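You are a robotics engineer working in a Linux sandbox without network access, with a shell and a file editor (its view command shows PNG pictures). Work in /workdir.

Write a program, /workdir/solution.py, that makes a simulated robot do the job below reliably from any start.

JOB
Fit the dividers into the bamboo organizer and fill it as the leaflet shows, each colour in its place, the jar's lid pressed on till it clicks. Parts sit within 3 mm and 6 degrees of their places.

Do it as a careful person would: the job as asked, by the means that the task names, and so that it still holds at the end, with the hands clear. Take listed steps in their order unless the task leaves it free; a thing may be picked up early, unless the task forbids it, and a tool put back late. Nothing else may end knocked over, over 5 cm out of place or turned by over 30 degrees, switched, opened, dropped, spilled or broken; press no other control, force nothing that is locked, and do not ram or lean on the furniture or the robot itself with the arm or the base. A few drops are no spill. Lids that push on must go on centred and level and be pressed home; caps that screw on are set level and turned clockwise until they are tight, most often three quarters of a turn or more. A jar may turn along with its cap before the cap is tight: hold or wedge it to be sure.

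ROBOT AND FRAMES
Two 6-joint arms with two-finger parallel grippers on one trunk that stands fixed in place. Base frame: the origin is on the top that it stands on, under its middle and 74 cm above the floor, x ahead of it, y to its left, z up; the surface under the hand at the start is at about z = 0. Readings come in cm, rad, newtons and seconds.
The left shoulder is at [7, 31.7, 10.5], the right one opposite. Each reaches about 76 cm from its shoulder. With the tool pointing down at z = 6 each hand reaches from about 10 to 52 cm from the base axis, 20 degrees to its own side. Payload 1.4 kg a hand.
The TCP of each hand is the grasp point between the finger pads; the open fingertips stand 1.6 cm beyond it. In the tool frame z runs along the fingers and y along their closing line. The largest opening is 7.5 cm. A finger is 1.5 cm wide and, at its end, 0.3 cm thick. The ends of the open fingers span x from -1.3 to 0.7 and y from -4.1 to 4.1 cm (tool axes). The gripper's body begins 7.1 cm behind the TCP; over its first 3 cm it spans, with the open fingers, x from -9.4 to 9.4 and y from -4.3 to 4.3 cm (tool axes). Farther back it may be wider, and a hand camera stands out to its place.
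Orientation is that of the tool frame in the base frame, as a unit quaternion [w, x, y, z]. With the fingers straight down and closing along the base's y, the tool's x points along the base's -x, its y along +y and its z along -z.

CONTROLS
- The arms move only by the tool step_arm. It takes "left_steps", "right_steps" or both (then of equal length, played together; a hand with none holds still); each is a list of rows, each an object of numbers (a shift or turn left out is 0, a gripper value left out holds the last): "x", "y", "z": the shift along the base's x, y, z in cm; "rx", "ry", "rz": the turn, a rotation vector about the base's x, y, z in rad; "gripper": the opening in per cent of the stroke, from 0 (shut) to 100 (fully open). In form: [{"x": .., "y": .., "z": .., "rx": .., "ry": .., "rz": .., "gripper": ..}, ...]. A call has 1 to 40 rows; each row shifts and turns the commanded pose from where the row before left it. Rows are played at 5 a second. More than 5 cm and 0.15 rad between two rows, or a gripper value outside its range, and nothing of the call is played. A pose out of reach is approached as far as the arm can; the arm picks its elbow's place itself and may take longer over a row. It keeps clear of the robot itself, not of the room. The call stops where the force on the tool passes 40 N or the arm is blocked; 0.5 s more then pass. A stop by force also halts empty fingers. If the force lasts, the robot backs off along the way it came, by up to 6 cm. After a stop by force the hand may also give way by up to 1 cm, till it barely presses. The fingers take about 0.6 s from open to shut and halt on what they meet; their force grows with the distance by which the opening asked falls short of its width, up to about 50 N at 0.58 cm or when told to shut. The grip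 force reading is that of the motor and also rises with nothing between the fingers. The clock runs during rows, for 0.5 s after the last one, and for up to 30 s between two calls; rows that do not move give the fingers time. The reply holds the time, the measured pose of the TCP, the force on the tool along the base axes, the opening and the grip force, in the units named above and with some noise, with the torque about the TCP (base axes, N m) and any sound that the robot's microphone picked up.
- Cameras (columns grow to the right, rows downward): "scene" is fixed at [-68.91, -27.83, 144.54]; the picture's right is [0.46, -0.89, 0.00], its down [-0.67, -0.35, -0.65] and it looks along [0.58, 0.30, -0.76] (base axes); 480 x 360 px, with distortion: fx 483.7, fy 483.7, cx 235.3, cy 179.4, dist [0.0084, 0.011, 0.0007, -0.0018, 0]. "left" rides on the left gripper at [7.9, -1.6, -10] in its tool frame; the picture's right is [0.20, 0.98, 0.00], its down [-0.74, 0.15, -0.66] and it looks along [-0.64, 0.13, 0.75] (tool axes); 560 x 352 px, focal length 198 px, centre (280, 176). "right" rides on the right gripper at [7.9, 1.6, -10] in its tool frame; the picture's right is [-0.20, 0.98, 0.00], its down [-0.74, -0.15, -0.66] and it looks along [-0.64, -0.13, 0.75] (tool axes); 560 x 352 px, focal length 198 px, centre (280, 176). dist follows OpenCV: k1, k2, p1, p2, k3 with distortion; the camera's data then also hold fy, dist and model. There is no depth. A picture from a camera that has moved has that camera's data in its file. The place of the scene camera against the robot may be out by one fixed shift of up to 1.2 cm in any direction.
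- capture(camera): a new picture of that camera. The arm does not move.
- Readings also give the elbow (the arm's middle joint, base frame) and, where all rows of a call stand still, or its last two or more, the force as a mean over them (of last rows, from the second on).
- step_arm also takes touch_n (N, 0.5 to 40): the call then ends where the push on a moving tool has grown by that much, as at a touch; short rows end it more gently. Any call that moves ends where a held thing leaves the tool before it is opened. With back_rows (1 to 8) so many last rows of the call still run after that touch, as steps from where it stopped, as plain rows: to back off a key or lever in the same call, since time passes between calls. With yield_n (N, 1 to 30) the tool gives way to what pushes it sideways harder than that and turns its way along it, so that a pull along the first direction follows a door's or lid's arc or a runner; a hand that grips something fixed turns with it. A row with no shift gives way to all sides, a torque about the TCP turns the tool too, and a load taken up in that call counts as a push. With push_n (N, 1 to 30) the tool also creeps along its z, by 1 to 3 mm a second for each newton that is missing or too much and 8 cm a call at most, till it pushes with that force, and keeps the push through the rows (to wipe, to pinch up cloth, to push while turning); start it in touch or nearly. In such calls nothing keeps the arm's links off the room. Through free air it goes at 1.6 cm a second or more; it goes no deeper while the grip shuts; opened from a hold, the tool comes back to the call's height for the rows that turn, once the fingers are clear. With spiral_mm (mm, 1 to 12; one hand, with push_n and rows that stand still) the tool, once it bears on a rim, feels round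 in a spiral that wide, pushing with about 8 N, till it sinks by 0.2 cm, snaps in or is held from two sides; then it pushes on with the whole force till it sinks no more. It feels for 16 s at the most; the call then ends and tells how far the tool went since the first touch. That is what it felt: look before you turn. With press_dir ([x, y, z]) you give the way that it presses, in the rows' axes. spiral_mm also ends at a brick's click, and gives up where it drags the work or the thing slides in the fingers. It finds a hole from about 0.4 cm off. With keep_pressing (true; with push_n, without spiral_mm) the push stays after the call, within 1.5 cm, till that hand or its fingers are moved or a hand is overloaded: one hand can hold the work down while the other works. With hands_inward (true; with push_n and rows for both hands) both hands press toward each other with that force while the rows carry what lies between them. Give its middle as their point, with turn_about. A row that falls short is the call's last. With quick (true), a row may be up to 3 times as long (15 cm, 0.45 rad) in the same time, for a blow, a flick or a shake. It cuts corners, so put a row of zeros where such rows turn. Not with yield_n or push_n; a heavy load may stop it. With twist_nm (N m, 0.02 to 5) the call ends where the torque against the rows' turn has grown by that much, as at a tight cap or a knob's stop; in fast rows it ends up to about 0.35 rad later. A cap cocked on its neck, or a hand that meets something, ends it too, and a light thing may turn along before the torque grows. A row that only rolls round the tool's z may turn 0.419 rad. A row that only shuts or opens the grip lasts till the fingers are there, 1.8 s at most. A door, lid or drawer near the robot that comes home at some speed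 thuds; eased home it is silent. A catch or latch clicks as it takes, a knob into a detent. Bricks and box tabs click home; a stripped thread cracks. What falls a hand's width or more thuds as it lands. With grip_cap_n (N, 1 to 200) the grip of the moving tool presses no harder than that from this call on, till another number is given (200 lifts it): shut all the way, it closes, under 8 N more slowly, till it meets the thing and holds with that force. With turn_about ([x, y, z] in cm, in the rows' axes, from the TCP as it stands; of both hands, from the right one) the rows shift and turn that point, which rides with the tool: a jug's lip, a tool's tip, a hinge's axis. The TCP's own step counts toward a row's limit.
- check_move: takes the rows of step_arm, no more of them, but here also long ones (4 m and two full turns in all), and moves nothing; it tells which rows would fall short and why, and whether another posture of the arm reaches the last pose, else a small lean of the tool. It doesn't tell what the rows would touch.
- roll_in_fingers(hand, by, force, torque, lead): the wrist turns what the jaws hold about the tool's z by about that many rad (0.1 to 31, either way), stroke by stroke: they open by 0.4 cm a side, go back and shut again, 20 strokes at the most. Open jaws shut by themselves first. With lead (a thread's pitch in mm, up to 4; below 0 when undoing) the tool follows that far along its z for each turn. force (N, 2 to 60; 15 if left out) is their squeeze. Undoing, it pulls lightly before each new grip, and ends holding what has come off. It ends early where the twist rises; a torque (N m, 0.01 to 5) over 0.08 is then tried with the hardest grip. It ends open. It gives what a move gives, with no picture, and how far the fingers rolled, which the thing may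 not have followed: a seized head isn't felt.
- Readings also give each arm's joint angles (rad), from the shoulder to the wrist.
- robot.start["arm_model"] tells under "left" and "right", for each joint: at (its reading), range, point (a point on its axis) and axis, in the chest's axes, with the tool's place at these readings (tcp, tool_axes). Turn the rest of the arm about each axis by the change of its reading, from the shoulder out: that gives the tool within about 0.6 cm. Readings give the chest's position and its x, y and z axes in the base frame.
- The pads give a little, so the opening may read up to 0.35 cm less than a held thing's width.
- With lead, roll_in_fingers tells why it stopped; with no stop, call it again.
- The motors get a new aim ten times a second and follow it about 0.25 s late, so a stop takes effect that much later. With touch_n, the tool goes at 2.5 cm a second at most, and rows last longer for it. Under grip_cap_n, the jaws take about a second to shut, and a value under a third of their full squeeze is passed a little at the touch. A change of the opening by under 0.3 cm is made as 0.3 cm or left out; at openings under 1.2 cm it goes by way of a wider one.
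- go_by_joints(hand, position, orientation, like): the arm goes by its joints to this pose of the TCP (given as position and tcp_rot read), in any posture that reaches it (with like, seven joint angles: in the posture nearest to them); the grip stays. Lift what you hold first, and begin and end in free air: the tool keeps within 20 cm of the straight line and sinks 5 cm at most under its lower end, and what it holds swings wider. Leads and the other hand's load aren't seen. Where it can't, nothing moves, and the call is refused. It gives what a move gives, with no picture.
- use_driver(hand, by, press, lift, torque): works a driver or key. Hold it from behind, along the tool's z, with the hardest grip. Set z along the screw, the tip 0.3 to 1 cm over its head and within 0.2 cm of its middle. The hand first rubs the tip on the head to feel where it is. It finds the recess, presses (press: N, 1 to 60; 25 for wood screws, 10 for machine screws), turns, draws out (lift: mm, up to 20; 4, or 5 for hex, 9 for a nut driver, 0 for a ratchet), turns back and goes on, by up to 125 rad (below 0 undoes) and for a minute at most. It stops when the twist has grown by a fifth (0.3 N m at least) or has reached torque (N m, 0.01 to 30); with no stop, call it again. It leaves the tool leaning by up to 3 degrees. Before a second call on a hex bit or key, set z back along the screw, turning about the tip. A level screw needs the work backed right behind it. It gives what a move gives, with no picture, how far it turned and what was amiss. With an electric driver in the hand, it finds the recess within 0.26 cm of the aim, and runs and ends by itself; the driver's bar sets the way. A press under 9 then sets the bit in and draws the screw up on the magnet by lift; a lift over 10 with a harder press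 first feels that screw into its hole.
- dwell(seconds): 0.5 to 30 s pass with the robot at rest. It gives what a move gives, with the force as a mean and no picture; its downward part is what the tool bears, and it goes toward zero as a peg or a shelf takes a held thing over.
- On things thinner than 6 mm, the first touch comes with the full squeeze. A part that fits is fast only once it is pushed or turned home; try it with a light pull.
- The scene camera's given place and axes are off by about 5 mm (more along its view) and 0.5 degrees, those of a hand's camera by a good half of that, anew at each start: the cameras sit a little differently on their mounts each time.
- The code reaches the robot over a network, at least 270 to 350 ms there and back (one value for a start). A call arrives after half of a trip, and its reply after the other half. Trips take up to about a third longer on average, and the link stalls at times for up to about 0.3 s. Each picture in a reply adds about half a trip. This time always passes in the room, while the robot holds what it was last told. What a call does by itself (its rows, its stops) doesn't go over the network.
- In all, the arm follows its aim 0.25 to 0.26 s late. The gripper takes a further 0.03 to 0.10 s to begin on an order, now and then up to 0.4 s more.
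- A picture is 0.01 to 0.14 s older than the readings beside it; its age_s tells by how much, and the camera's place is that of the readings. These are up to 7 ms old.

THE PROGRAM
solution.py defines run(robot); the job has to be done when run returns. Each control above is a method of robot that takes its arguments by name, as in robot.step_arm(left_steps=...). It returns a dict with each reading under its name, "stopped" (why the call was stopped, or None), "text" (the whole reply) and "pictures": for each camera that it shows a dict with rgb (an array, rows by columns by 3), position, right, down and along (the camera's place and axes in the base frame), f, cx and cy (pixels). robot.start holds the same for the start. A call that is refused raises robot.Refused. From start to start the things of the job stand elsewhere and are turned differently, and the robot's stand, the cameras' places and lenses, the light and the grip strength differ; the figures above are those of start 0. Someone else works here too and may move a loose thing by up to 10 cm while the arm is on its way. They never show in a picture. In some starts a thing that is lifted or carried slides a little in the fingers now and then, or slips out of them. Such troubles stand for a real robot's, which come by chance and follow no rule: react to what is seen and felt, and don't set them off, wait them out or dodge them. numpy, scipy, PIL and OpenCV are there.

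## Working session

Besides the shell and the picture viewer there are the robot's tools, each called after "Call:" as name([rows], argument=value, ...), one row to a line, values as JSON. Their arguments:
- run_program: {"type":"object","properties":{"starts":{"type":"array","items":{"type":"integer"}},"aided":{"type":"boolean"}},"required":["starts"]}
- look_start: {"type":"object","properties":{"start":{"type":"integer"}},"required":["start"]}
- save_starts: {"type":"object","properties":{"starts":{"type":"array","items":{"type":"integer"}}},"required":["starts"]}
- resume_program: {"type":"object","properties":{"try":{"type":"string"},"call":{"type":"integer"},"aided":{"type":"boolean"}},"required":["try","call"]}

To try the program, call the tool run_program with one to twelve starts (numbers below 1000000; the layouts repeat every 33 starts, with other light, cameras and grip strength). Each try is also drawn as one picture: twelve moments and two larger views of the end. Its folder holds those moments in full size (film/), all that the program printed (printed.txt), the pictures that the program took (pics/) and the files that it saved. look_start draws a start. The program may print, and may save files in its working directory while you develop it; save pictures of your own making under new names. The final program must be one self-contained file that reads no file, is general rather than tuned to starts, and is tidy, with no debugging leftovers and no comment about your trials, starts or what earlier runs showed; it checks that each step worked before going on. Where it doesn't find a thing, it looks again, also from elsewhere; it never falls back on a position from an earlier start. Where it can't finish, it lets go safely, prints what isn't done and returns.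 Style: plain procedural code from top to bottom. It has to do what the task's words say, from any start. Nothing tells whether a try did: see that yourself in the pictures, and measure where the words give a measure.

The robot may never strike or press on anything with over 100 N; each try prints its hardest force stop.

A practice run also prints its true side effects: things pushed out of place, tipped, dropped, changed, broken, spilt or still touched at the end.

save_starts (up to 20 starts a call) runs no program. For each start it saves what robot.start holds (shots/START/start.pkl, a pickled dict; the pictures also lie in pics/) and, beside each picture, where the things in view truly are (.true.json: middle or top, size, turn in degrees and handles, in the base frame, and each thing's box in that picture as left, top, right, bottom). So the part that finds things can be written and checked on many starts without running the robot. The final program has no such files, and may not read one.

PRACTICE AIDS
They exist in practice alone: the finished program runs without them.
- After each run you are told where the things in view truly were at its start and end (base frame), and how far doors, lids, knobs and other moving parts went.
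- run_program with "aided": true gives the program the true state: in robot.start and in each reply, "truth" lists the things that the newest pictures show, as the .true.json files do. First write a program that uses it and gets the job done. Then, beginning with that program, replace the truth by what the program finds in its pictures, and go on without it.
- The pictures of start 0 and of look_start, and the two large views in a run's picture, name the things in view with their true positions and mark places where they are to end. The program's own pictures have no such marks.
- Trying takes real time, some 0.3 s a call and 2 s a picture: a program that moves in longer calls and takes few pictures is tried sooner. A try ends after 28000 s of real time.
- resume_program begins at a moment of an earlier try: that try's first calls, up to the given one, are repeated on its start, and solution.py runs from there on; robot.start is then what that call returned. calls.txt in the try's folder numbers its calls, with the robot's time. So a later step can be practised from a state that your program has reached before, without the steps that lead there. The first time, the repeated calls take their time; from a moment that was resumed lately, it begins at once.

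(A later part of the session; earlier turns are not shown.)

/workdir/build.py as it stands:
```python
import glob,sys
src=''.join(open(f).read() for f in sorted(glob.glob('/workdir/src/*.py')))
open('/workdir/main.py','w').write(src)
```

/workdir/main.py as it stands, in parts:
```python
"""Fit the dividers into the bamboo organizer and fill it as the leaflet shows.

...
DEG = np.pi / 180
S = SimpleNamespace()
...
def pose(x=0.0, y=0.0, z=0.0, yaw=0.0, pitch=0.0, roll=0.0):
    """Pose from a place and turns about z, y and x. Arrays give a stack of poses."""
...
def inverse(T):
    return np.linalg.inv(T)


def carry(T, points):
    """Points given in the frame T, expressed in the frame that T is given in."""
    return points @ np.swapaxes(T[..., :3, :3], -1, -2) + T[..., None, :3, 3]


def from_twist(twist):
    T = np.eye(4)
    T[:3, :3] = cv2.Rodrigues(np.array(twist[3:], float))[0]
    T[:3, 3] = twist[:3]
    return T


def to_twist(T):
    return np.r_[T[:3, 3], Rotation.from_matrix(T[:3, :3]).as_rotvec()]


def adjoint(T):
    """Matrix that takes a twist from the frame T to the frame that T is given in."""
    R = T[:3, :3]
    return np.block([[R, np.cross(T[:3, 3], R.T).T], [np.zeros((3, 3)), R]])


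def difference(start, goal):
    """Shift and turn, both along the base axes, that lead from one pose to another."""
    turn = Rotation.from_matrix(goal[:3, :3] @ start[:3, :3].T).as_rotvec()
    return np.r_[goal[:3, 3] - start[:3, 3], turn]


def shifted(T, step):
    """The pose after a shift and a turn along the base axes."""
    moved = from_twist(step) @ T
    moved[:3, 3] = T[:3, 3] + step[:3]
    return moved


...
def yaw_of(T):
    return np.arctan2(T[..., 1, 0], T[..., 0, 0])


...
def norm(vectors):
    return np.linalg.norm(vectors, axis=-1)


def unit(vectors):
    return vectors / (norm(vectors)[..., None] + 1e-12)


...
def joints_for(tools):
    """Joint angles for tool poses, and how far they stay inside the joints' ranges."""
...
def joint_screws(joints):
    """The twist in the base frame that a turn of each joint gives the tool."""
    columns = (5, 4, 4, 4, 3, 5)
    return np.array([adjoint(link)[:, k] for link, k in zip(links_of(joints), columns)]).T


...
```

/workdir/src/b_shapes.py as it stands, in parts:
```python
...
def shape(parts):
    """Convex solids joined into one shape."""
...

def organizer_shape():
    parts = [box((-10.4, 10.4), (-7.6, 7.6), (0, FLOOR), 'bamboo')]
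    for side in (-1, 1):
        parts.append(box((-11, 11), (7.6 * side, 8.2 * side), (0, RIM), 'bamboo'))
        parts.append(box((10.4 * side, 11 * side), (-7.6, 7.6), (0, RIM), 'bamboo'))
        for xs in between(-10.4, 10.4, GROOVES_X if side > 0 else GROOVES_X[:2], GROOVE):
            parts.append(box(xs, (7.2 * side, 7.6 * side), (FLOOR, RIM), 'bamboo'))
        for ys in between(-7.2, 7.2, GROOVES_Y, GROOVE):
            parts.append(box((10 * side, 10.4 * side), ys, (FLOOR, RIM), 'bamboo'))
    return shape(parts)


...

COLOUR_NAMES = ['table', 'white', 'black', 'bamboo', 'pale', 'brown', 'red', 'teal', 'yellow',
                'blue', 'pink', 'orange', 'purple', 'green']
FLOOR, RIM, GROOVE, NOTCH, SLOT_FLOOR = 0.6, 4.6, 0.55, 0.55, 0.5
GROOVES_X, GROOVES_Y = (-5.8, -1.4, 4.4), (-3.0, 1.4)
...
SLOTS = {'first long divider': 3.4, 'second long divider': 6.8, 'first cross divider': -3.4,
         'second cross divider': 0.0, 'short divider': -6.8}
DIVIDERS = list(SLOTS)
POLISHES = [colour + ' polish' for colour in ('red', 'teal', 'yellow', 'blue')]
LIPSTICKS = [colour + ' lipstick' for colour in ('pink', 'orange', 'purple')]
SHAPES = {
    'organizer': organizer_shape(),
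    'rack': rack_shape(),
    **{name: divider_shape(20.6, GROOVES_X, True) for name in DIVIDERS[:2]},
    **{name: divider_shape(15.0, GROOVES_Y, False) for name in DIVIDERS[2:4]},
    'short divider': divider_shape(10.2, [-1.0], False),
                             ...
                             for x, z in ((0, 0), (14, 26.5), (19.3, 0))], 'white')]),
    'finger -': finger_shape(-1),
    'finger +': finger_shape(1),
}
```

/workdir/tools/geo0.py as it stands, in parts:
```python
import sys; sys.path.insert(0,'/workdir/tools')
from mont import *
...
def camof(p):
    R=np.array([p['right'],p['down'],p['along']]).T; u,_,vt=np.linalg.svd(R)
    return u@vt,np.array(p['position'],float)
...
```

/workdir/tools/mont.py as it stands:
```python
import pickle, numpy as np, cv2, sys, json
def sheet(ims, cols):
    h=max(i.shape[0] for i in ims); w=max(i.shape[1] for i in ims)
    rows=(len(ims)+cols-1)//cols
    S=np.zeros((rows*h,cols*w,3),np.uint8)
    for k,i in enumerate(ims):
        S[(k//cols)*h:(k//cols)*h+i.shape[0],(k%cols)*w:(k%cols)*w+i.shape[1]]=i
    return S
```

```bash
cd /workdir && cat > src/c_filter.py <<'EOF'


# ---------------------------------------------------------------- estimates

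FREE = np.array([50, 50, 50, 1.0, 1.0, 1.0])
ON_TABLE = np.array([1.5, 1.5, 0.01, 0.001, 0.001, 0.15])
ARM_ERROR_SPREAD = np.array([2, 2, 2, 2, 2, 2]) * DEG


def start_estimates(start):
    """Set up a frame for the hand, its camera and every shape, with their covariance."""
    names = ['hand', 'camera', *SHAPES]
    count = len(ARM_ERROR_SPREAD)
    S.frames = {name: SimpleNamespace(parent=None, local=np.eye(4),
                                      at=slice(count + 6 * k, count + 6 * k + 6))
                for k, name in enumerate(names)}
    S.arm_error = np.zeros(count)
    S.covariance = np.diag(np.r_[ARM_ERROR_SPREAD ** 2, np.zeros(6 * len(names))])
    S.known = []
    S.reading = read_pose(start)
    S.mount = inverse(S.reading) @ camera_pose(start['pictures']['left'])
    set_frame('hand', 'arm', np.eye(4), [0.2] * 3 + [0.5 * DEG] * 3)
    set_frame('camera', 'hand', S.mount, [0.25] * 3 + [0.35 * DEG] * 3)
    for finger in FINGERS:
        set_frame(finger, 'hand', np.eye(4), np.zeros(6))
    note_reply(start)


def read_pose(reply):
    T = pose(*reply['left_position'])
    T[:3, :3] = Rotation.from_quat(np.roll(reply['left_tcp_rot'], -1)).as_matrix()
    return T


def camera_pose(picture):
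    T = pose(*picture['position'])
    axes = np.array([picture['right'], picture['down'], picture['along']]).T
    T[:3, :3] = Rotation.from_matrix(axes).as_matrix()
    return T


def note_reply(reply):
    S.reply = reply
    S.opening = reply['left_opening']
    for finger, side in zip(FINGERS, (-1, 1)):
        S.frames[finger].local = pose(y=side * S.opening / 2)
    note_reading(read_pose(reply))


def note_reading(reading):
    """Take in a new pose reading. The farther the hand went, the less its error is known."""
    step = difference(S.reading, reading)
    way = norm(step[:3]) + 15 * norm(step[3:])
    kept = np.exp(-way / 40)
    hand = S.frames['hand']
    hand.local = from_twist(kept * to_twist(hand.local))
    S.covariance[hand.at] *= kept
    S.covariance[:, hand.at] *= kept
    loosen('hand', np.sqrt(1 - kept ** 2) * np.repeat([0.25, 0.7 * DEG], 3))
    S.reading = reading
    S.error_twists = error_twists(reading)


def error_twists(reading):
    """How each of the arm's errors moves the tool at this reading."""
    return joint_screws(joints_for(reading)[0])


def place_of(name):
    """The estimated pose of a frame in the base frame."""
    if name is None:
        return np.eye(4)
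    if name == 'arm':
        twist = S.error_twists @ S.arm_error
        return shifted(S.reading, np.r_[twist[:3] + np.cross(twist[3:], S.reading[:3, 3]), twist[3:]])
    return place_of(S.frames[name].parent) @ S.frames[name].local


def relative(name, other):
    return inverse(place_of(other)) @ place_of(name)


def sensitivity(name, other=None):
    """How the pose of a frame against another, in its own axes, depends on the state."""
    rows = np.zeros((6, len(S.covariance)))
    for link, sign in ((name, 1), (other, -1)):
        while link not in (None, 'arm'):
            rows[:, S.frames[link].at] += sign * adjoint(place_of(link))
            link = S.frames[link].parent
        if link == 'arm':
            rows[:, :len(S.arm_error)] += sign * S.error_twists
    return adjoint(inverse(place_of(name))) @ rows


def uncertainty(name, other=None):
    rows = sensitivity(name, other)
    return rows @ S.covariance @ rows.T


def set_frame(name, parent, local, spread):
    """Start a frame anew at this pose, independent of all that was known of it."""
    frame = S.frames[name]
    frame.parent, frame.local = parent, np.array(local)
    S.covariance[frame.at] = 0
    S.covariance[:, frame.at] = 0
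    loosen(name, spread)


def loosen(name, spread):
    at = S.frames[name].at
    S.covariance[at, at] += np.diag(np.square(spread))


def attach(name, parent):
    """From now on the frame rides with this parent."""
    frame = S.frames[name]
    change = np.eye(len(S.covariance))
    change[frame.at] = sensitivity(name, parent)
    frame.local, frame.parent = relative(name, parent), parent
    S.covariance = change @ S.covariance @ change.T


def update(name, other, information, twist):
    """Take in that a frame lies off by this twist against another."""
    rows = sensitivity(name, other)
    spread = S.covariance @ rows.T
    gain = spread @ np.linalg.solve(np.eye(6) + information @ rows @ spread, information)
    S.covariance = S.covariance - gain @ spread.T
    S.covariance = (S.covariance + S.covariance.T) / 2
    change = gain @ twist
    S.arm_error = S.arm_error + change[:len(S.arm_error)]
    for frame in S.frames.values():
        frame.local = frame.local @ from_twist(change[frame.at])


def hold_to(name, other, target, spread):
    """Take in that a frame lies at this pose against another, within the spread."""
    update(name, other, np.diag(1 / np.square(spread)), to_twist(inverse(relative(name, other)) @ target))


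def riding_with(name):
    """A known thing and all that rides with it."""
    return [name] + [rider for other in S.known if S.frames[other].parent == name
                     for rider in riding_with(other)]
EOF
cat > src/d_vision.py <<'EOF'


# ---------------------------------------------------------------- pictures

FINGERS = ['finger -', 'finger +']
GRIPPER_BODY = np.array([[1.3, -5.2, -6.0], [1.3, 5.2, -6.0], [4, -5.2, -9], [4, 5.2, -9]])
COLOUR_MODELS = {}


def project(view, points):
    """Pixels of points given in the camera's frame."""
    return view.focal * points[..., :2] / np.maximum(points[..., 2:], 0.5) + view.centre


def rays_through(view, pixels):
    rays = np.concatenate([(pixels - view.centre) / view.focal, np.ones_like(pixels[..., :1])], -1)
    return rays @ place_of('camera')[:3, :3].T


def sample(image, pixels):
    """The image at these pixels, interpolated. Outside of it the values are 0."""
    flat = pixels.reshape(-1, pixels.shape[-2], 2).astype(np.float32)
    return cv2.remap(image, flat, None, cv2.INTER_LINEAR).reshape(pixels.shape[:-1] + image.shape[2:])


def colour_features(rgb):
    """Redness, blueness and brightness against the colour of the table."""
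    light = np.log((rgb + 6) / (S.table_colour + 6))
    red, green, blue = np.moveaxis(light, -1, 0)
    return np.stack([red - green, blue - green, light.max(-1)], -1)


def colour_shares(rgb):
    """For each colour, how likely each pixel is to show it."""
    features = colour_features(cv2.GaussianBlur(rgb, (0, 0), 0.6)).astype(np.float32)
    likely = []
    for name in COLOUR_NAMES:
        mean, covariance = COLOUR_MODELS[name]
        off = features - np.float32(mean)
        distance = ((off @ np.linalg.inv(covariance).astype(np.float32)) * off).sum(-1)
        likely.append((1 + distance / 6) ** -4.5 / np.float32(np.sqrt(np.linalg.det(covariance))))
    likely = np.array(likely)
    return likely / (likely.sum(0) + 0.05)


def make_view(picture):
    rgb = picture['rgb'].astype(np.float32)
    view = SimpleNamespace(rgb=rgb, focal=picture['f'], shares=colour_shares(rgb),
                           centre=np.array([picture['cx'], picture['cy']]) - 0.5,
                           reading=camera_pose(picture) @ inverse(S.mount))
    tone = np.sqrt(cv2.GaussianBlur(rgb, (0, 0), 0.7) / S.table_colour.astype(np.float32))
    view.slopes = [cv2.Scharr(tone, -1, *order) / 32 for order in ((1, 0), (0, 1))]
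    view.clear = clear_of_hand(view, FINGERS)
    return view


def clear_of_hand(view, fingers):
    """The part of the picture that neither the gripper's body nor these fingers hide."""
    clear = np.zeros(view.rgb.shape[:2], np.float32)
    clear[2:-2, 2:-2] = 1
    outlines = [carry(relative('hand', 'camera'), GRIPPER_BODY)]
    for finger in fingers:
        outlines += np.split(carry(relative(finger, 'camera'), SHAPES[finger].corners), 2)
    for outline in outlines:
        hull = cv2.convexHull(project(view, outline).round().astype(np.int32))
        cv2.fillConvexPoly(clear, hull, 0)
        cv2.polylines(clear, [hull], True, 0, 5)
    return clear


def cast(rays, names):
    """What the camera's rays meet first: its depth, its colour and its face's normal."""
    origin = place_of('camera')[:3, 3]
    depth = np.where(rays[:, 2] < -0.01, -origin[2] / np.minimum(rays[:, 2], -0.01), 1e4) + 0.01
    colour = np.zeros(len(rays), int)
    normal = np.tile([0.0, 0.0, 1.0], (len(rays), 1))
    for name in names:
        model, T = SHAPES[name], place_of(name)
        start, along = (origin - T[:3, 3]) @ T[:3, :3], rays @ T[:3, :3] + 1e-12
        ends = (model.middle + np.array([[-1], [1]]) * model.half - start)[:, None] / along
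        near = np.flatnonzero(ends.min(0).max(-1) <= ends.max(0).min(-1))
        if not len(near):
            continue
        slope = np.einsum('nk,pfk->npf', along[near], model.planes[..., :3], optimize=True) + 1e-14
        reach = -(model.planes[..., :3] @ start + model.planes[..., 3]) / slope
        entries = np.where(slope < 0, reach, -np.inf)
        entry = entries.max(-1)
        entry[(entry > np.where(slope > 0, reach, np.inf).min(-1)) | (entry < 0)] = np.inf
        part = entry.argmin(1)
        first = np.flatnonzero(entry.min(1) < depth[near])
        hit, part = near[first], part[first]
        depth[hit], colour[hit] = entry[first, part], model.colours[part]
        normal[hit] = model.planes[part, entries[first, part].argmax(-1), :3] @ T[:3, :3].T
    return depth, colour, normal


def visible_edges(view, names, spacing=3.0):
    """Points on the edges of these things that should show, in the first thing's frame.

    Each comes with its pixel, the picture's normal that points out of the thing, the
    colours on its two sides and the way its pixel moves with the first thing's twist.
    """
    to_camera = relative(names[0], 'camera')
    points, tangents = [], []
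    for name in names:
        edges, eye = SHAPES[name].edges, relative('camera', name)[:3, 3]
        facing = (edges[:, 2:] * (eye - edges[:, :1])).sum(-1) > 0
        sharp = (edges[:, 2] * edges[:, 3]).sum(-1) < 0.85
        edges = edges[(facing[:, 0] != facing[:, 1]) | (facing[:, 0] & sharp)]
        span, sight = edges[:, 1] - edges[:, 0], edges[:, :2].mean(1) - eye
        length = view.focal * norm(np.cross(span, unit(sight))) / np.maximum(norm(sight), 6)
        ends = np.cumsum(length / spacing)
        marks = np.arange(0.5, ends[-1]) if len(ends) else np.zeros(0)
        k = np.searchsorted(ends, marks)
        share = 1 - (ends[k] - marks) * spacing / length[k]
        T = relative(name, names[0])
        points.append(carry(T, edges[k, 0] + share[:, None] * span[k]))
        tangents.append(unit(span[k]) @ T[:3, :3].T)
    points, tangents = np.vstack(points), np.vstack(tangents)
    seen = carry(to_camera, points)
    pixels = project(view, seen)
    keep = (seen[:, 2] > 2) & (sample(view.clear, np.vstack([pixels, [0, 0]]))[:-1] > 0.99)
    points, tangents, seen, pixels = points[keep], tangents[keep], seen[keep], pixels[keep]

    along = unit(project(view, seen + 0.01 * tangents @ to_camera[:3, :3].T) - pixels)
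    normals = along[:, ::-1] * [1, -1]
    sides = np.vstack([pixels - 0.02 * normals, pixels + 0.02 * normals])
    depth, colour, face = (np.array(np.split(found, 2))
                           for found in cast(rays_through(view, sides), {*S.known, *names}))
    miss = np.abs(depth - seen[:, 2])
    flip = np.where(miss.max(0) < 0.08, False, miss[1] < miss[0])
    normals[flip] *= -1
    colour[:, flip] = colour[::-1, flip]
    shows = (miss.min(0) < 0.08) & (depth.min(0) > seen[:, 2] - 0.08) & (
        (colour[0] != colour[1]) | ((face[0] * face[1]).sum(-1) < 0.85) | (miss.max(0) > 0.3))

    slope = np.zeros((len(points), 2, 3))
    slope[:, 0, 0] = slope[:, 1, 1] = 1
    slope[:, :, 2] = -seen[:, :2] / seen[:, 2:]
    slope = view.focal / seen[:, 2, None, None] * slope @ to_camera[:3, :3]
    motion = np.concatenate([slope, np.cross(points[:, None], slope)], -1)
    return SimpleNamespace(points=points[shows], pixels=pixels[shows], normals=normals[shows],
                           inner=colour[0, shows], outer=colour[1, shows], motion=motion[shows])


def colour_step(shares, edges, pixels, reach):
    """How clearly each edge's own colour ends at these pixels, from -1 to 1."""
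    step = np.zeros(pixels.shape[:-1], np.float32)
    for colour in np.unique(edges.inner):
        own = edges.inner == colour
        offset = reach * edges.normals[own]
        step[:, own] = (sample(shares[colour], pixels[:, own] - offset) -
                        sample(shares[colour], pixels[:, own] + offset))
    return step


def search_outline(view, edges, covariance):
    """The twist, among those that the covariance allows, that best fits the colours' outline."""
    outline = np.flatnonzero(edges.inner != edges.outer)
    outline = outline[::1 + len(outline) // 200]
    edges = SimpleNamespace(**{key: value[outline] for key, value in vars(edges).items()})
    values, axes = np.linalg.eigh(covariance)
    root = axes * np.sqrt(np.maximum(values, 0))
    motion = edges.motion @ root
    random = np.random.default_rng(0)
    mean, spread = np.zeros(6), 1.3 * np.eye(6)
    for _ in range(8):
        blur = np.clip(0.4 * np.median(norm((motion @ spread).reshape(-1, 12))), 0.8, 5)
        shares = {colour: cv2.GaussianBlur(view.shares[colour], (0, 0), blur)
                  for colour in np.unique(edges.inner)}
        draws = mean + random.normal(size=(500, 6)) @ spread.T
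        pixels = edges.pixels + np.einsum('nik,mk->mni', motion, draws, optimize=True)
        clear = sample(view.clear, pixels)
        step = colour_step(shares, edges, pixels, 1 + blur) * clear + 0.15 * (1 - clear)
        best = draws[np.argsort(0.004 * (draws ** 2).sum(1) - step.mean(1))[:25]]
        mean = best[:8].mean(0)
        spread = np.linalg.cholesky(np.cov(best.T) + 0.2 * spread @ spread.T)
    return root @ mean


def edge_offsets(view, edges, reach):
    """How far along its normal each edge shows in the picture, and how clearly (0 to 1)."""
    steps = np.arange(-reach - 0.5, reach + 0.6, 0.5)
    pixels = edges.pixels + steps[:, None, None] * edges.normals
    along = edges.normals[:, ::-1] * [1, -1]
    slope = sum(sample(view.slopes[k], pixels + side * along) * edges.normals[:, k, None]
                for k in (0, 1) for side in (-1, 0, 1)) / 3
    strength = norm(slope) * (sample(view.clear, pixels) > 0.99)
    crease = edges.inner == edges.outer
    fitting = np.where(crease, 0.6, 0.35 + np.clip(colour_step(view.shares, edges, pixels, 2), -0.3, 0.65))
    clearness = strength / (strength + 0.03) * fitting
    peak = (strength[1:-1] >= strength[:-2]) & (strength[1:-1] > strength[2:]) & (strength[1:-1] > 0.008)
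    k = 1 + (peak * clearness[1:-1] * np.exp(-(steps[1:-1, None] / reach) ** 2 / 2)).argmax(0)
    n = np.arange(len(k))
    before, at, after = strength[k - 1, n], strength[k, n], strength[k + 1, n]
    fine = np.clip((after - before) / (2 * (2 * at - before - after) + 1e-9), -0.5, 0.5)
    return steps[k] + 0.5 * fine, clearness[k, n] * peak[k - 1, n]


def fit(view, names):
    """Fit these things, as one rigid body, to the picture. The estimates stay as they are.

    Gives the twist of the first thing, its information matrix, the share of the outline
    that was found and the outline's length in pixels, or None if too little of it shows.
    """
    frame = S.frames[names[0]]
    prior, before = uncertainty(names[0], 'camera') + 1e-10 * np.eye(6), frame.local
    twist, result = np.zeros(6), None
    edges = visible_edges(view, names)
    for _ in range(2):
        if (edges.inner != edges.outer).sum() < 8:
            break
        if np.median(np.einsum('nik,kl,nil->n', edges.motion, prior, edges.motion)) < 1.5 ** 2:
            break
        step = search_outline(view, edges, prior if not twist.any() else prior / 9)
        frame.local = frame.local @ from_twist(step)
        twist = to_twist(inverse(before) @ frame.local)
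        moved = norm(edges.motion @ step).max()
        edges = visible_edges(view, names)
        if moved < 8:
            break
    for reach in (4, 2.5, 1.5):
        if len(edges.points) < 10:
            result = None
            break
        offsets, clearness = edge_offsets(view, edges, reach)
        rows = np.einsum('ni,nik->nk', edges.normals, edges.motion)
        step = np.zeros(6)
        for scale in (reach / 2, reach / 3, reach / 3):
            left = offsets - rows @ step
            weight = 0.6 * clearness / (1 + (left / scale) ** 2) ** 2
            information = rows.T * weight @ rows
            step = np.linalg.solve(information + inverse(prior), rows.T * weight @ offsets -
                                   np.linalg.solve(prior, twist))
        found = (clearness > 0.25) & (np.abs(offsets - rows @ step) < 1.2)
        outline = edges.inner != edges.outer
        measured = twist + np.linalg.solve(information + 1e-4 * inverse(prior), rows.T * weight @ offsets)
        result = SimpleNamespace(twist=measured, information=information, length=3 * outline.sum(),
                                 share=found[outline].mean() if outline.any() else 0.0)
        frame.local = frame.local @ from_twist(step)
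        twist = to_twist(inverse(before) @ frame.local)
        if reach > 1.5:
            edges = visible_edges(view, names)
    frame.local = before
    return result
EOF
sed -i "s/^FINGERS = .*$//" src/d_vision.py && sed -i "s/^DIVIDERS = list(SLOTS)/FINGERS = ['finger -', 'finger +']\nDIVIDERS = list(SLOTS)/" src/b_shapes.py && python3 build.py
cat > tools/lab.py <<'EOF'
import sys,pickle,copy,time; sys.path.insert(0,'/workdir'); sys.path.insert(0,'/workdir/tools')
import main as M
from main import *
from mont import sheet
np.set_printoptions(precision=2,suppress=True,linewidth=170)
def truth_things(tr):
    """name -> pose from a truth list"""
    out={}; ds=[]
    for t in tr:
        n=t['name']; c=t['centre'] if 'centre' in t else None
        if c is None: continue
        T=pose(c[0],c[1],t['foot_top_z'][0],t['yaw']*DEG)
        if 'divider' in n: ds.append((n,T)); continue
        n={'bamboo organizer':'organizer','lipstick stand':'stand','cotton swab jar':'jar','jar lid':'lid'}.get(n,n.replace('nail ',''))
        if n in SHAPES: out[n]=T
    if len(ds)==5:
        c=np.mean([T[:3,3] for n,T in ds],0); R=pose(c[0],c[1],0,yaw_of(ds[0][1])); out['rack']=R
        for n,T in ds:
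            y=(inverse(R)@T)[1,3]; out[min(SLOTS,key=lambda k:abs(SLOTS[k]-y))]=T
    return out
def load7(n):
    L=pickle.load(open(f'/workdir/runs/007_start{n}/log.pkl','rb')); T={}
    for l in [L[0]['start']]+L[1:]:
        for k,v in truth_things(l['truth']).items(): T.setdefault(k,v)
    return L[0]['start'],L[1:-1],T
def overlay(view,names=None,k=2,crop=None,mask=True):
    im=cv2.resize(view.rgb[...,::-1].astype(np.uint8),None,fx=k,fy=k,interpolation=cv2.INTER_CUBIC)
    for n in names or S.known:
        e=visible_edges(view,[n])
        for p,a,b in zip(e.pixels,e.inner,e.outer):
            q=((p+0.5)*k-0.5); cv2.circle(im,(int(q[0]*16),int(q[1]*16)),12,(0,255,0) if a!=b else (255,255,0),-1,cv2.LINE_AA,4)
    if mask:
        c=cv2.resize(view.clear,None,fx=k,fy=k,interpolation=cv2.INTER_NEAREST); im[cv2.morphologyEx(c,cv2.MORPH_GRADIENT,np.ones((2,2)))>0]=(255,0,255)
    if crop: im=im[crop[1]*k:crop[3]*k,crop[0]*k:crop[2]*k]
    return im
EOF
cat > tools/col.py <<'EOF'
from lab import *
import geo0
for n in COLOUR_NAMES: COLOUR_MODELS[n]=(np.zeros(3),np.eye(3))
F={n:[] for n in COLOUR_NAMES}; ims=[]
for st in (1,4,13,19,21,35):
    start,L,T=load7(st); start_estimates(start)
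    for n,P in T.items(): set_frame(n,None,P,np.zeros(6)); S.known.append(n)
    Ro,po=T['organizer'][:3,:3],T['organizer'][:3,3]; errs=[]
    for l in L:
        if l['tag']!='org': continue
        p=l['pic']; R0,c0=geo0.camof(p)
        try: R,c,e,_=geo0.fit(p,Ro.T@R0,Ro.T@(c0-po))
        except Exception as x: continue
        C=np.eye(4); C[:3,:3]=Ro@R; C[:3,3]=Ro@c+po
        if e<0.3: errs.append((camera_pose(p)@inverse(S.mount),C@inverse(S.mount)))
    A=[];b=[]
    for rd,tr in errs:
        A.append(adjoint(inverse(rd))@error_twists(rd)*np.array([1,1,1,20,20,20])[:,None]); b.append(to_twist(inverse(rd)@tr)*[1,1,1,20,20,20])
    from scipy.optimize import least_squares
    if len(A): A=np.vstack(A);b=np.hstack(b); S.arm_error=least_squares(lambda x:np.r_[A@x-b,x*3],np.zeros(6),loss='cauchy',f_scale=0.3).x
    print(st,len(errs),S.arm_error/DEG)
    tabs=[]; data=[]
    for l in L:
        note_reply(l['r']); note_reading(camera_pose(l['pic'])@inverse(S.mount)); S.table_colour=np.ones(3)*120
        v=make_view(l['pic']); yy,xx=np.mgrid[0:352:2,0:560:2]; px=np.stack([xx,yy],-1).reshape(-1,2).astype(float)
        d,c,nn=cast(rays_through(v,px),S.known); c=c.reshape(xx.shape); d=d.reshape(xx.shape); ok=(v.clear[::2,::2]>0)
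        X=place_of('camera')[:3,3]+rays_through(v,px)*d.reshape(-1,1); near=(norm(X[:,:2]-[25,15])<25).reshape(xx.shape)
        rgb=v.rgb[::2,::2]
        for k,n in enumerate(COLOUR_NAMES):
            m=cv2.erode(((c==k)&ok&(near|(k>0))).astype(np.uint8),np.ones((5,5) if n!='pale' else (3,3)))>0
            if m.sum(): data.append((n,rgb[m]))
            if k==0 and m.sum()>500: tabs.append(np.median(rgb[m],0))
        if l is L[17]: ims.append(overlay(v,k=1))
    S.table_colour=np.median(tabs,0); print(' table',S.table_colour,np.array(tabs)[:,1].round())
    for n in COLOUR_NAMES:
        f=colour_features(np.vstack([x for m,x in data if m==n])); F[n].append(f[np.random.choice(len(f),3000)])
cv2.imwrite('/workdir/v/a.png',sheet(ims,3))
for n in COLOUR_NAMES:
    f=np.vstack(F[n]); print(n,np.percentile(f,[10,50,90],axis=0).T.ravel(),' per start',np.array([np.median(x,0)[:2] for x in F[n]]).T.ravel())
pickle.dump(F,open('/workdir/v/F.pkl','wb'))
EOF
cd tools && time python3 col.py
```

```text
1 10 [ 1.42  3.89 -4.54  5.23  1.47 -1.58]
 table [148. 143. 125.] [132. 137. 143. 151. 152. 144. 177. 147. 158. 131. 144. 136. 137. 106. 140. 152. 151. 160. 141. 135. 130.]
4 6 [ 0.59  4.53 -6.27  9.    0.33 -0.42]
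 table [105. 115. 117.] [103. 134. 125. 101. 112. 138. 148. 102. 126. 116. 111. 101. 101. 111. 117. 119. 115. 121. 110.]
13 8 [-0.83 -3.24  2.33 -2.05 -0.61  0.2 ]
 table [108. 114. 113.] [107. 119. 117. 135.  94. 107. 121.  86.  63. 118. 115. 114. 115. 120.  95. 114. 111. 130. 110. 116. 108.]
19 7 [ 0.62  3.77 -4.73  5.78 -0.62  1.92]
 table [123.5 118.5 111.5] [109. 118.  76. 128. 124. 119. 113. 115. 104. 122. 142. 124. 126. 126. 118. 109.]
21 9 [ 0.35 -1.    0.08  0.24  0.46  1.44]
 table [135. 130. 114.] [102. 138. 137. 144. 101. 129. 143. 104. 153. 133. 131. 149. 130. 126. 121. 124. 120. 120. 131. 139. 120.]
35 6 [ -0.37   6.85 -11.85  12.6   -0.92   0.67]
 table [145. 151. 147.] [146. 138. 153. 156. 162. 160. 145. 151. 158. 141. 147. 148. 160. 157. 150. 145. 171.]Traceback (most recent call last):
  File "/workdir/tools/col.py", line 36, in <module>
    f=colour_features(np.vstack([x for m,x in data if m==n])); F[n].append(f[np.random.choice(len(f),3000)])
                      ~~~~~~~~~^^^^^^^^^^^^^^^^^^^^^^^^^^^^^
    return _nx.concatenate(arrs, 0, dtype=dtype, casting=casting)
           ~~~~~~~~~~~~~~~^^^^^^^^^^^^^^^^^^^^^^^^^^^^^^^^^^^^^^^
ValueError: need at least one array to concatenate

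real	0m24.951s
user	0m37.921s
sys	0m0.372s
```

View /workdir/v/a.png

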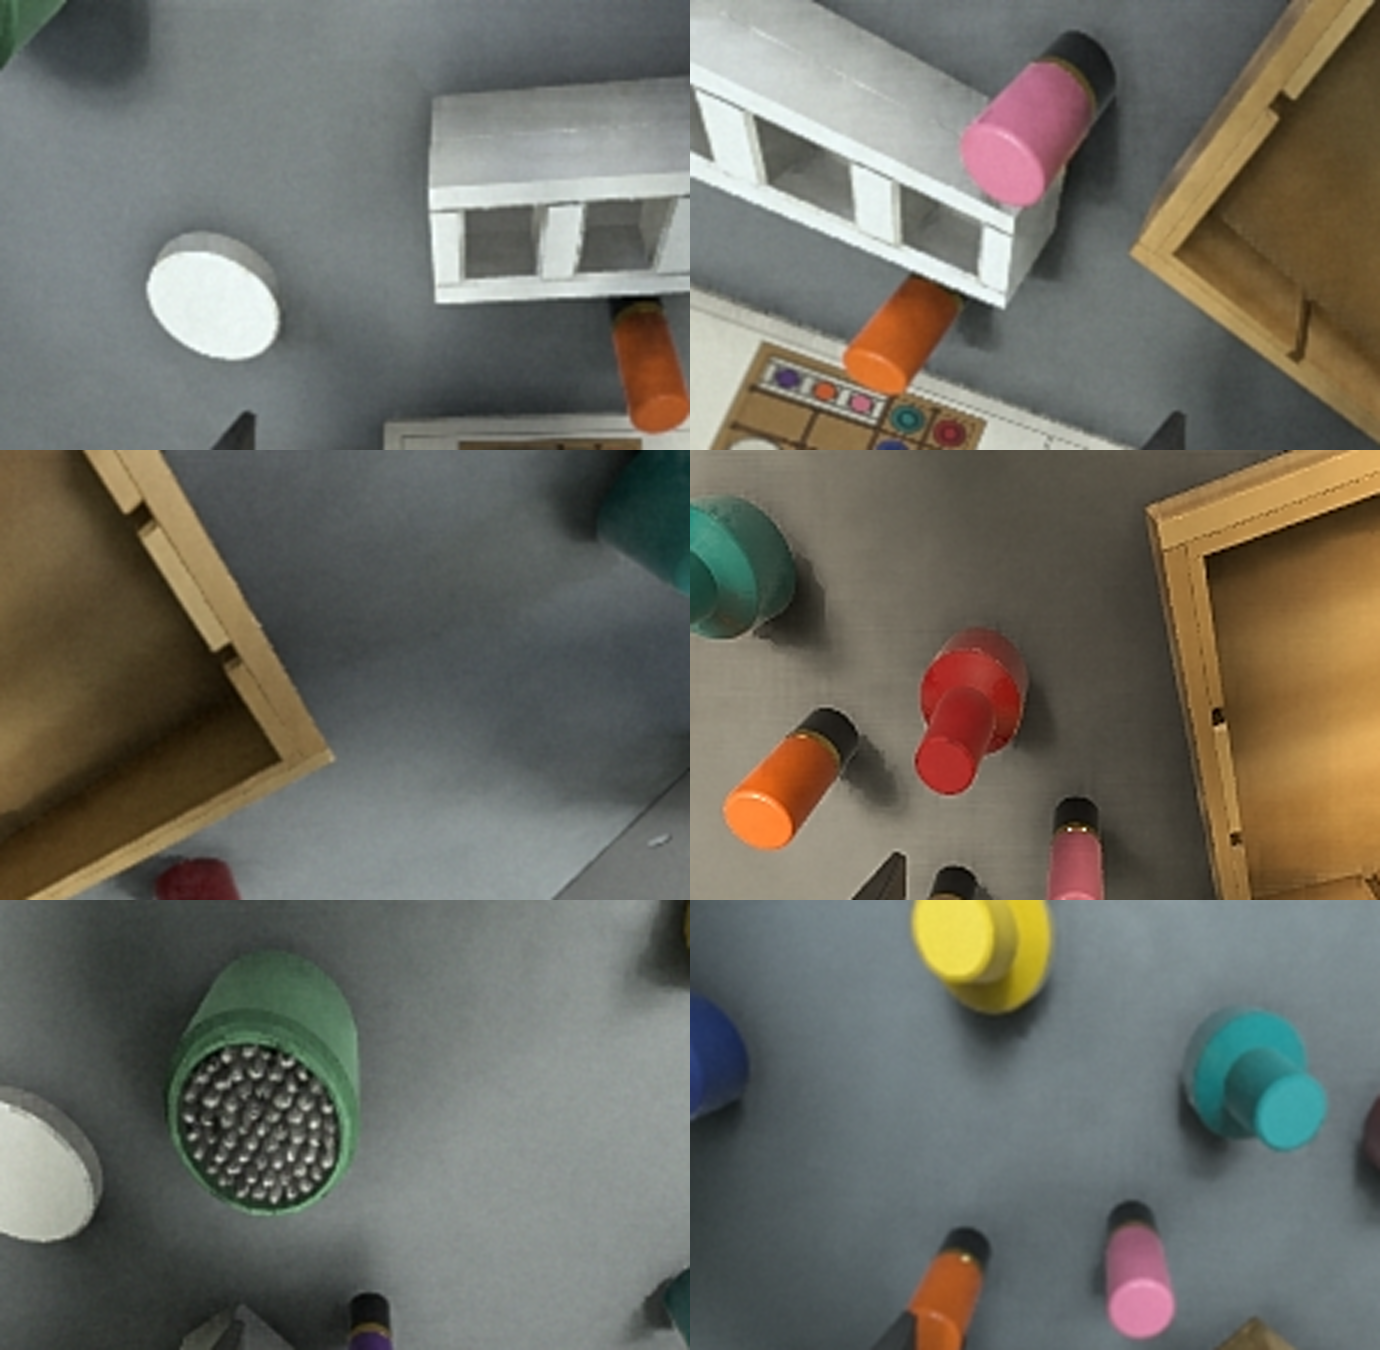

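```bash
cd /workdir/tools && python3 - <<'EOF'
s=open('col.py').read()
s=s.replace("""        f=colour_features(np.vstack([x for m,x in data if m==n]));""","""        if not any(m==n for m,x in data): continue
        f=colour_features(np.vstack([x for m,x in data if m==n]));""")
s=s.replace("    print(st,len(errs),S.arm_error/DEG)\n","").replace("; print(' table',S.table_colour,np.array(tabs)[:,1].round())","")
open('col.py','w').write(s)
EOF
time python3 col.py
```

```text
table [-0.02 -0.    0.02 -0.02  0.01  0.02 -0.49  0.01  0.19]  per start [ 0.   -0.01 -0.01 -0.01  0.01 -0.    0.01  0.01  0.01  0.   -0.    0.  ]
white [-0.02  0.03  0.22 -0.35 -0.03  0.02 -0.5   0.2   0.61]  per start [ 0.02  0.04  0.02  0.04  0.03  0.04  0.   -0.07 -0.01 -0.07 -0.02 -0.06]
black [-0.03  0.01  0.09 -0.05  0.01  0.15 -1.68 -1.13  0.62]  per start [ 0.02  0.09 -0.01  0.01  0.03 -0.01 -0.    0.15  0.01 -0.01 -0.01  0.01]
bamboo [ 0.2   0.26  0.33 -0.61 -0.49 -0.4  -0.51  0.08  0.43]  per start [ 0.26  0.25  0.26  0.25  0.27  0.25 -0.49 -0.48 -0.49 -0.48 -0.51 -0.48]
pale [-0.01  0.16  0.32 -0.36 -0.26  0.   -0.7  -0.15  0.13]  per start [ 0.19  0.14  0.16  0.15  0.18  0.14 -0.29 -0.19 -0.25 -0.25 -0.28 -0.21]
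brown [-0.01  0.36  0.46 -0.55 -0.39 -0.02 -1.08 -0.6  -0.1 ]  per start [ 0.38  0.02  0.42  0.32  0.37  0.35 -0.39 -0.05 -0.44 -0.35 -0.45 -0.38]
red [-0.    0.92  1.27 -0.08  0.01  0.08 -0.49 -0.08  0.31]  per start [ 0.94  0.15  1.01  1.01  1.12  0.67  0.01  0.01  0.04  0.02 -0.    0.01]
teal [-1.   -0.68 -0.02 -0.06 -0.    0.04 -0.72 -0.36  0.12]  per start [-0.62 -0.32 -0.66 -0.79 -0.72 -0.85  0.    0.    0.02  0.   -0.04  0.  ]
yellow [ 0.    0.17  0.22 -1.36 -0.92  0.   -0.31  0.09  0.57]  per start [ 0.19  0.13  0.15  0.17  0.19  0.17 -1.01 -0.39 -0.81 -1.02 -1.03 -0.96]
blue [-0.36 -0.15 -0.01  0.01  0.42  0.65 -0.74 -0.31  0.19]  per start [-0.15 -0.07 -0.25 -0.2  -0.13 -0.16  0.43  0.15  0.56  0.52  0.35  0.46]
pink [-0.    0.53  0.61 -0.    0.15  0.22 -0.26  0.11  0.57]  per start [0.53 0.16 0.56 0.54 0.59 0.04 0.15 0.04 0.19 0.12 0.17 0.01]
orange [-0.    0.67  0.76 -1.01 -0.67  0.01 -0.29  0.16  0.55]  per start [ 0.57  0.01  0.72  0.71  0.68 -0.55 -0.01 -0.77 -0.76 -0.67]
purple [-0.01  0.3   0.46 -0.02  0.53  0.75 -0.72 -0.23  0.22]  per start [ 0.23 -0.01  0.27  0.34  0.45  0.16  0.31  0.01  0.5   0.61  0.71  0.23]
green [-0.34 -0.26  0.03 -0.28 -0.21 -0.01 -0.74 -0.18  0.28]  per start [-0.27 -0.2  -0.26 -0.28 -0.26 -0.24 -0.22 -0.15 -0.2  -0.21 -0.24 -0.19]
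real	0m25.769s
user	0m38.984s
sys	0m0.292s
```

```bash
cd /workdir && python3 - <<'EOF'
s=open('src/d_vision.py').read()
s=s.replace("COLOUR_MODELS = {}\n","")
s=s.replace("""    likely = []
    for name in COLOUR_NAMES:
        mean, covariance = COLOUR_MODELS[name]
        off = features - np.float32(mean)
        distance = ((off @ np.linalg.inv(covariance).astype(np.float32)) * off).sum(-1)
        likely.append((1 + distance / 6) ** -4.5 / np.float32(np.sqrt(np.linalg.det(covariance))))
    likely = np.array(likely)
    return likely / (likely.sum(0) + 0.05)
""","""    likely = []
    for mean, spread in np.float32(list(COLOURS.values())):
        distance = np.square((features - mean) / spread) @ np.ones(3, np.float32)
        likely.append(1 / (spread.prod() * np.square(np.square(1 + distance / 6))))
    likely = np.array(likely)
    return likely / (likely.sum(0) + 0.5)
""")
open('src/d_vision.py','w').write(s)
s=open('src/b_shapes.py').read()
s=s.replace("""COLOUR_NAMES = ['table', 'white', 'black', 'bamboo', 'pale', 'brown', 'red', 'teal', 'yellow',
                'blue', 'pink', 'orange', 'purple', 'green']
""","""# Mean and spread of each colour's redness, blueness and brightness against the table.
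COLOURS = {
    'table': [(0.0, 0.0, -0.1), (0.03, 0.03, 0.28)],
    'white': [(0.02, -0.02, 0.5), (0.03, 0.04, 0.17)],
    'black': [(0.0, 0.0, -1.3), (0.06, 0.06, 0.3)],
    'bamboo': [(0.26, -0.49, 0.0), (0.05, 0.08, 0.4)],
    'pale': [(0.16, -0.26, -0.1), (0.04, 0.06, 0.35)],
    'brown': [(0.39, -0.42, -0.6), (0.07, 0.1, 0.3)],
    'red': [(1.05, 0.02, 0.0), (0.2, 0.06, 0.35)],
    'teal': [(-0.75, 0.0, -0.3), (0.18, 0.05, 0.35)],
    'yellow': [(0.18, -1.05, 0.15), (0.04, 0.22, 0.35)],
    'blue': [(-0.2, 0.5, -0.25), (0.1, 0.12, 0.35)],
    'pink': [(0.56, 0.16, 0.2), (0.06, 0.05, 0.3)],
    'orange': [(0.7, -0.76, 0.2), (0.07, 0.17, 0.3)],
    'purple': [(0.35, 0.6, -0.2), (0.09, 0.14, 0.35)],
    'green': [(-0.27, -0.22, -0.15), (0.06, 0.05, 0.4)],
}
COLOUR_NAMES = list(COLOURS)
""")
open('src/b_shapes.py','w').write(s)
EOF
python3 build.py; cd tools; cat >> lab.py <<'EOF'
def table_colour(L):
    px=np.vstack([l['pic']['rgb'][:130:4,::4].reshape(-1,3) for l in L]).astype(float)
    c=np.median(px,0)
    for tol in (0.3,0.15,0.08,0.05):
        f=np.log((px+6)/(c+6)); m=(np.abs(f[:,0]-f[:,1])<tol)&(np.abs(f[:,2]-f[:,1])<tol)&(np.abs(f[:,1])<0.5)
        c=np.median(px[m],0)
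    return c
def setview(l):
    note_reply(l['r']); v=make_view(l['pic']); note_reading(v.reading); return v
EOF
cat > cal1.py <<'EOF'
from lab import *
st=int(sys.argv[1])
start,L,T=load7(st); start_estimates(start); S.table_colour=table_colour(L); print(S.table_colour)
for n,P in T.items():
    if 'divider' in n: set_frame(n,'rack',pose(0,SLOTS[n],0.5),[.1,.03,.01,.01,.001,.002])
    else: set_frame(n,None,P,[.04,.04,.001,1e-4,1e-4,0.3*DEG])
    S.known.append(n)
S.covariance[:6,:6]=0; set_frame('camera','hand',S.mount,np.zeros(6))
ims=[]; out=[]
order=[l for l in L if l['tag']=='org']+[l for l in L if l['tag']!='org']
last=np.eye(4)
for k,l in enumerate(order):
    t0=time.time(); v=setview(l); set_frame('hand','arm',last,[.5]*3+[(3 if k==0 else 1.7)*DEG]*3); msg=''
    for n in ['organizer','rack','stand','jar']+POLISHES+LIPSTICKS+['lid']:
        if n not in S.known: continue
        r=fit(v,riding_with(n))
        if r is None or r.length<40: continue
        ok=r.share>0.55
        msg+=f' {n[:4]}:{r.share:.2f}'+('' if ok else '!')
        if ok: update(n,'camera',r.information,r.twist)
    sd=np.sqrt(np.diag(uncertainty('hand'))); tw=to_twist(S.frames['hand'].local)
    print(k,l['tag'],tw[:3],tw[3:]/DEG,'sd %.2f %.2f'%(sd[:3].max(),sd[3:].max()/DEG),msg,'%.1fs'%(time.time()-t0))
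    if sd[3:].max()<0.5*DEG: last=S.frames['hand'].local
    out.append(dict(l=l,reading=v.reading,hand=place_of('hand'),cov=uncertainty('hand'),things={n:place_of(n) for n in S.known},mount=S.mount,table=S.table_colour))
    cv2.imwrite(f'/workdir/v/o{st}_{k}.png',overlay(v))
pickle.dump(out,open(f'/workdir/v/cal{st}.pkl','wb'))
EOF
time python3 cal1.py 13
```

```text
[118. 125. 125.]
0 org [ 0.06 -0.1  -0.48] [-0.69 -2.71  0.58] sd 0.08 0.22  orga:0.98 rack:0.89 stan:0.70 oran:0.77 0.2s
1 org [ 0.08 -0.14 -0.53] [-0.76 -2.94  0.56] sd 0.07 0.20  orga:0.94 rack:0.90 stan:1.00 red :0.96 pink:0.83 0.2s
2 org [ 0.06  0.03 -0.62] [-2.66 -2.07  1.26] sd 0.05 0.16  orga:0.96 rack:0.89 stan:0.97 pink:0.93 0.2s
3 org [-0.1   0.27 -0.58] [-2.9   0.97  1.97] sd 0.04 0.15  orga:1.00 rack:0.80 stan:1.00 teal:0.77 yell:0.83 blue:0.87 oran:0.95 purp:0.97 0.2s
4 org [-0.11 -0.03 -0.8 ] [-1.72 -2.36  1.35] sd 0.04 0.14  orga:0.98 rack:0.93 stan:0.93 pink:0.56 oran:0.76 0.2s
5 org [ 0.36 -0.19 -0.57] [ 1.19 -2.68  0.38] sd 0.07 0.29  orga:1.00 rack:0.91 red :0.69 0.1s
6 org [ 0.63 -0.01 -0.65] [ 2.69 -1.29 -0.07] sd 0.06 0.29  orga:0.97 rack:0.63 red :0.77 0.2s
7 org [ 0.51 -0.15 -1.04] [ 2.13 -1.58 -0.72] sd 0.05 0.16  orga:1.00 rack:0.83 red :0.71 0.1s
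8 org [ 0.13 -0.3  -0.58] [-1.09 -2.74  0.69] sd 0.10 0.27  orga:0.50! rack:0.93 stan:0.92 red :0.76 pink:0.64 oran:0.95 0.2s
9 org [ 0.09 -0.14 -0.68] [-0.64 -2.88  0.71] sd 0.08 0.26  orga:1.00 rack:0.95 0.1s
10 first [ 0.25  0.02 -0.61] [-0.42 -3.18  0.53] sd 0.07 0.22  orga:0.92 rack:0.98 0.1s
11 rack [ 0.12  0.03 -0.82] [-0.64 -2.71  0.6 ] sd 0.11 0.42  orga:1.00 rack:0.89 0.1s
12 rack [-0.01  0.08 -1.05] [-0.57 -2.46  0.72] sd 0.09 0.33  rack:0.88 0.1s
13 rack [-0.95  0.58 -1.81] [-2.2  -4.17  2.03] sd 0.09 0.37  rack:0.88 0.2s
14 rack [ 0.14  0.   -1.  ] [ 0.81 -2.31  0.14] sd 0.07 0.27  rack:0.86 0.2s
15 items [ 0.14 -0.87 -0.73] [-1.14 -2.42  0.95] sd 0.07 0.27  orga:0.96 rack:0.61 stan:0.60 pink:0.13! oran:0.06! 0.1s
16 items [-0.06 -1.33 -0.58] [-1.29 -2.68  0.66] sd 0.10 0.28  orga:0.75 rack:0.87 stan:0.63 pink:0.15! oran:0.05! lid:0.31! 0.2s
17 items [-0.41 -0.87 -0.18] [-0.78 -2.22  1.12] sd 0.07 0.30  stan:1.00 jar:0.95 pink:0.86 oran:0.70 lid:0.96 0.1s
18 items [ 0.12 -1.23 -0.13] [-0.05 -2.6   0.75] sd 0.05 0.17  orga:0.95 rack:0.88 stan:0.91 jar:0.90 blue:0.91 pink:0.66 lid:0.73 0.2s
19 items [-0.18 -1.21  0.  ] [-0.29 -2.66  0.66] sd 0.05 0.14  orga:0.91 rack:0.88 stan:0.89 jar:1.00 teal:0.87 yell:0.90 blue:0.81 purp:0.82 lid:0.94 0.1s
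20 items [-0.37 -0.76 -0.26] [-1.22 -2.58  0.76] sd 0.04 0.18  orga:0.93 rack:0.92 stan:0.95 jar:0.94 yell:0.87 blue:0.65 pink:0.76 0.2s
21 items [-0.51 -0.29 -0.35] [-2.54 -1.9   0.72] sd 0.03 0.15  orga:0.99 rack:0.90 stan:0.98 jar:0.95 yell:0.81 blue:0.80 pink:0.79 oran:0.93 purp:0.72 0.2s
22 items [ 0.36 -0.57 -0.33] [ 0.58 -2.64  0.8 ] sd 0.05 0.17  orga:0.94 stan:1.00 red :0.94 teal:0.40! pink:0.64 oran:0.85 0.1s
23 items [ 1.48 -0.52 -0.94] [-0.67 -3.54  0.45] sd 0.16 0.40  orga:0.56 rack:0.80 stan:0.60 red :0.10! blue:0.00! pink:0.11! oran:0.06! 0.2s
24 items [ 0.93 -0.65 -0.43] [ 1.95 -1.99  0.4 ] sd 0.05 0.17  orga:0.86 rack:0.78 stan:1.00 red :0.90 teal:0.66 blue:0.71 pink:0.72 oran:0.74 0.2s
real	0m5.723s
user	0m10.528s
sys	0m0.146s
```

```bash
cd /workdir/v && python3 -c "
import cv2,sys
sys.path.insert(0,'../tools')
from mont import sheet
cv2.imwrite('a.png',sheet([cv2.imread(f'o13_{k}.png')[:560,100:1000] for k in (8,15,13,21)],2))"
```

```text
(no output)
```

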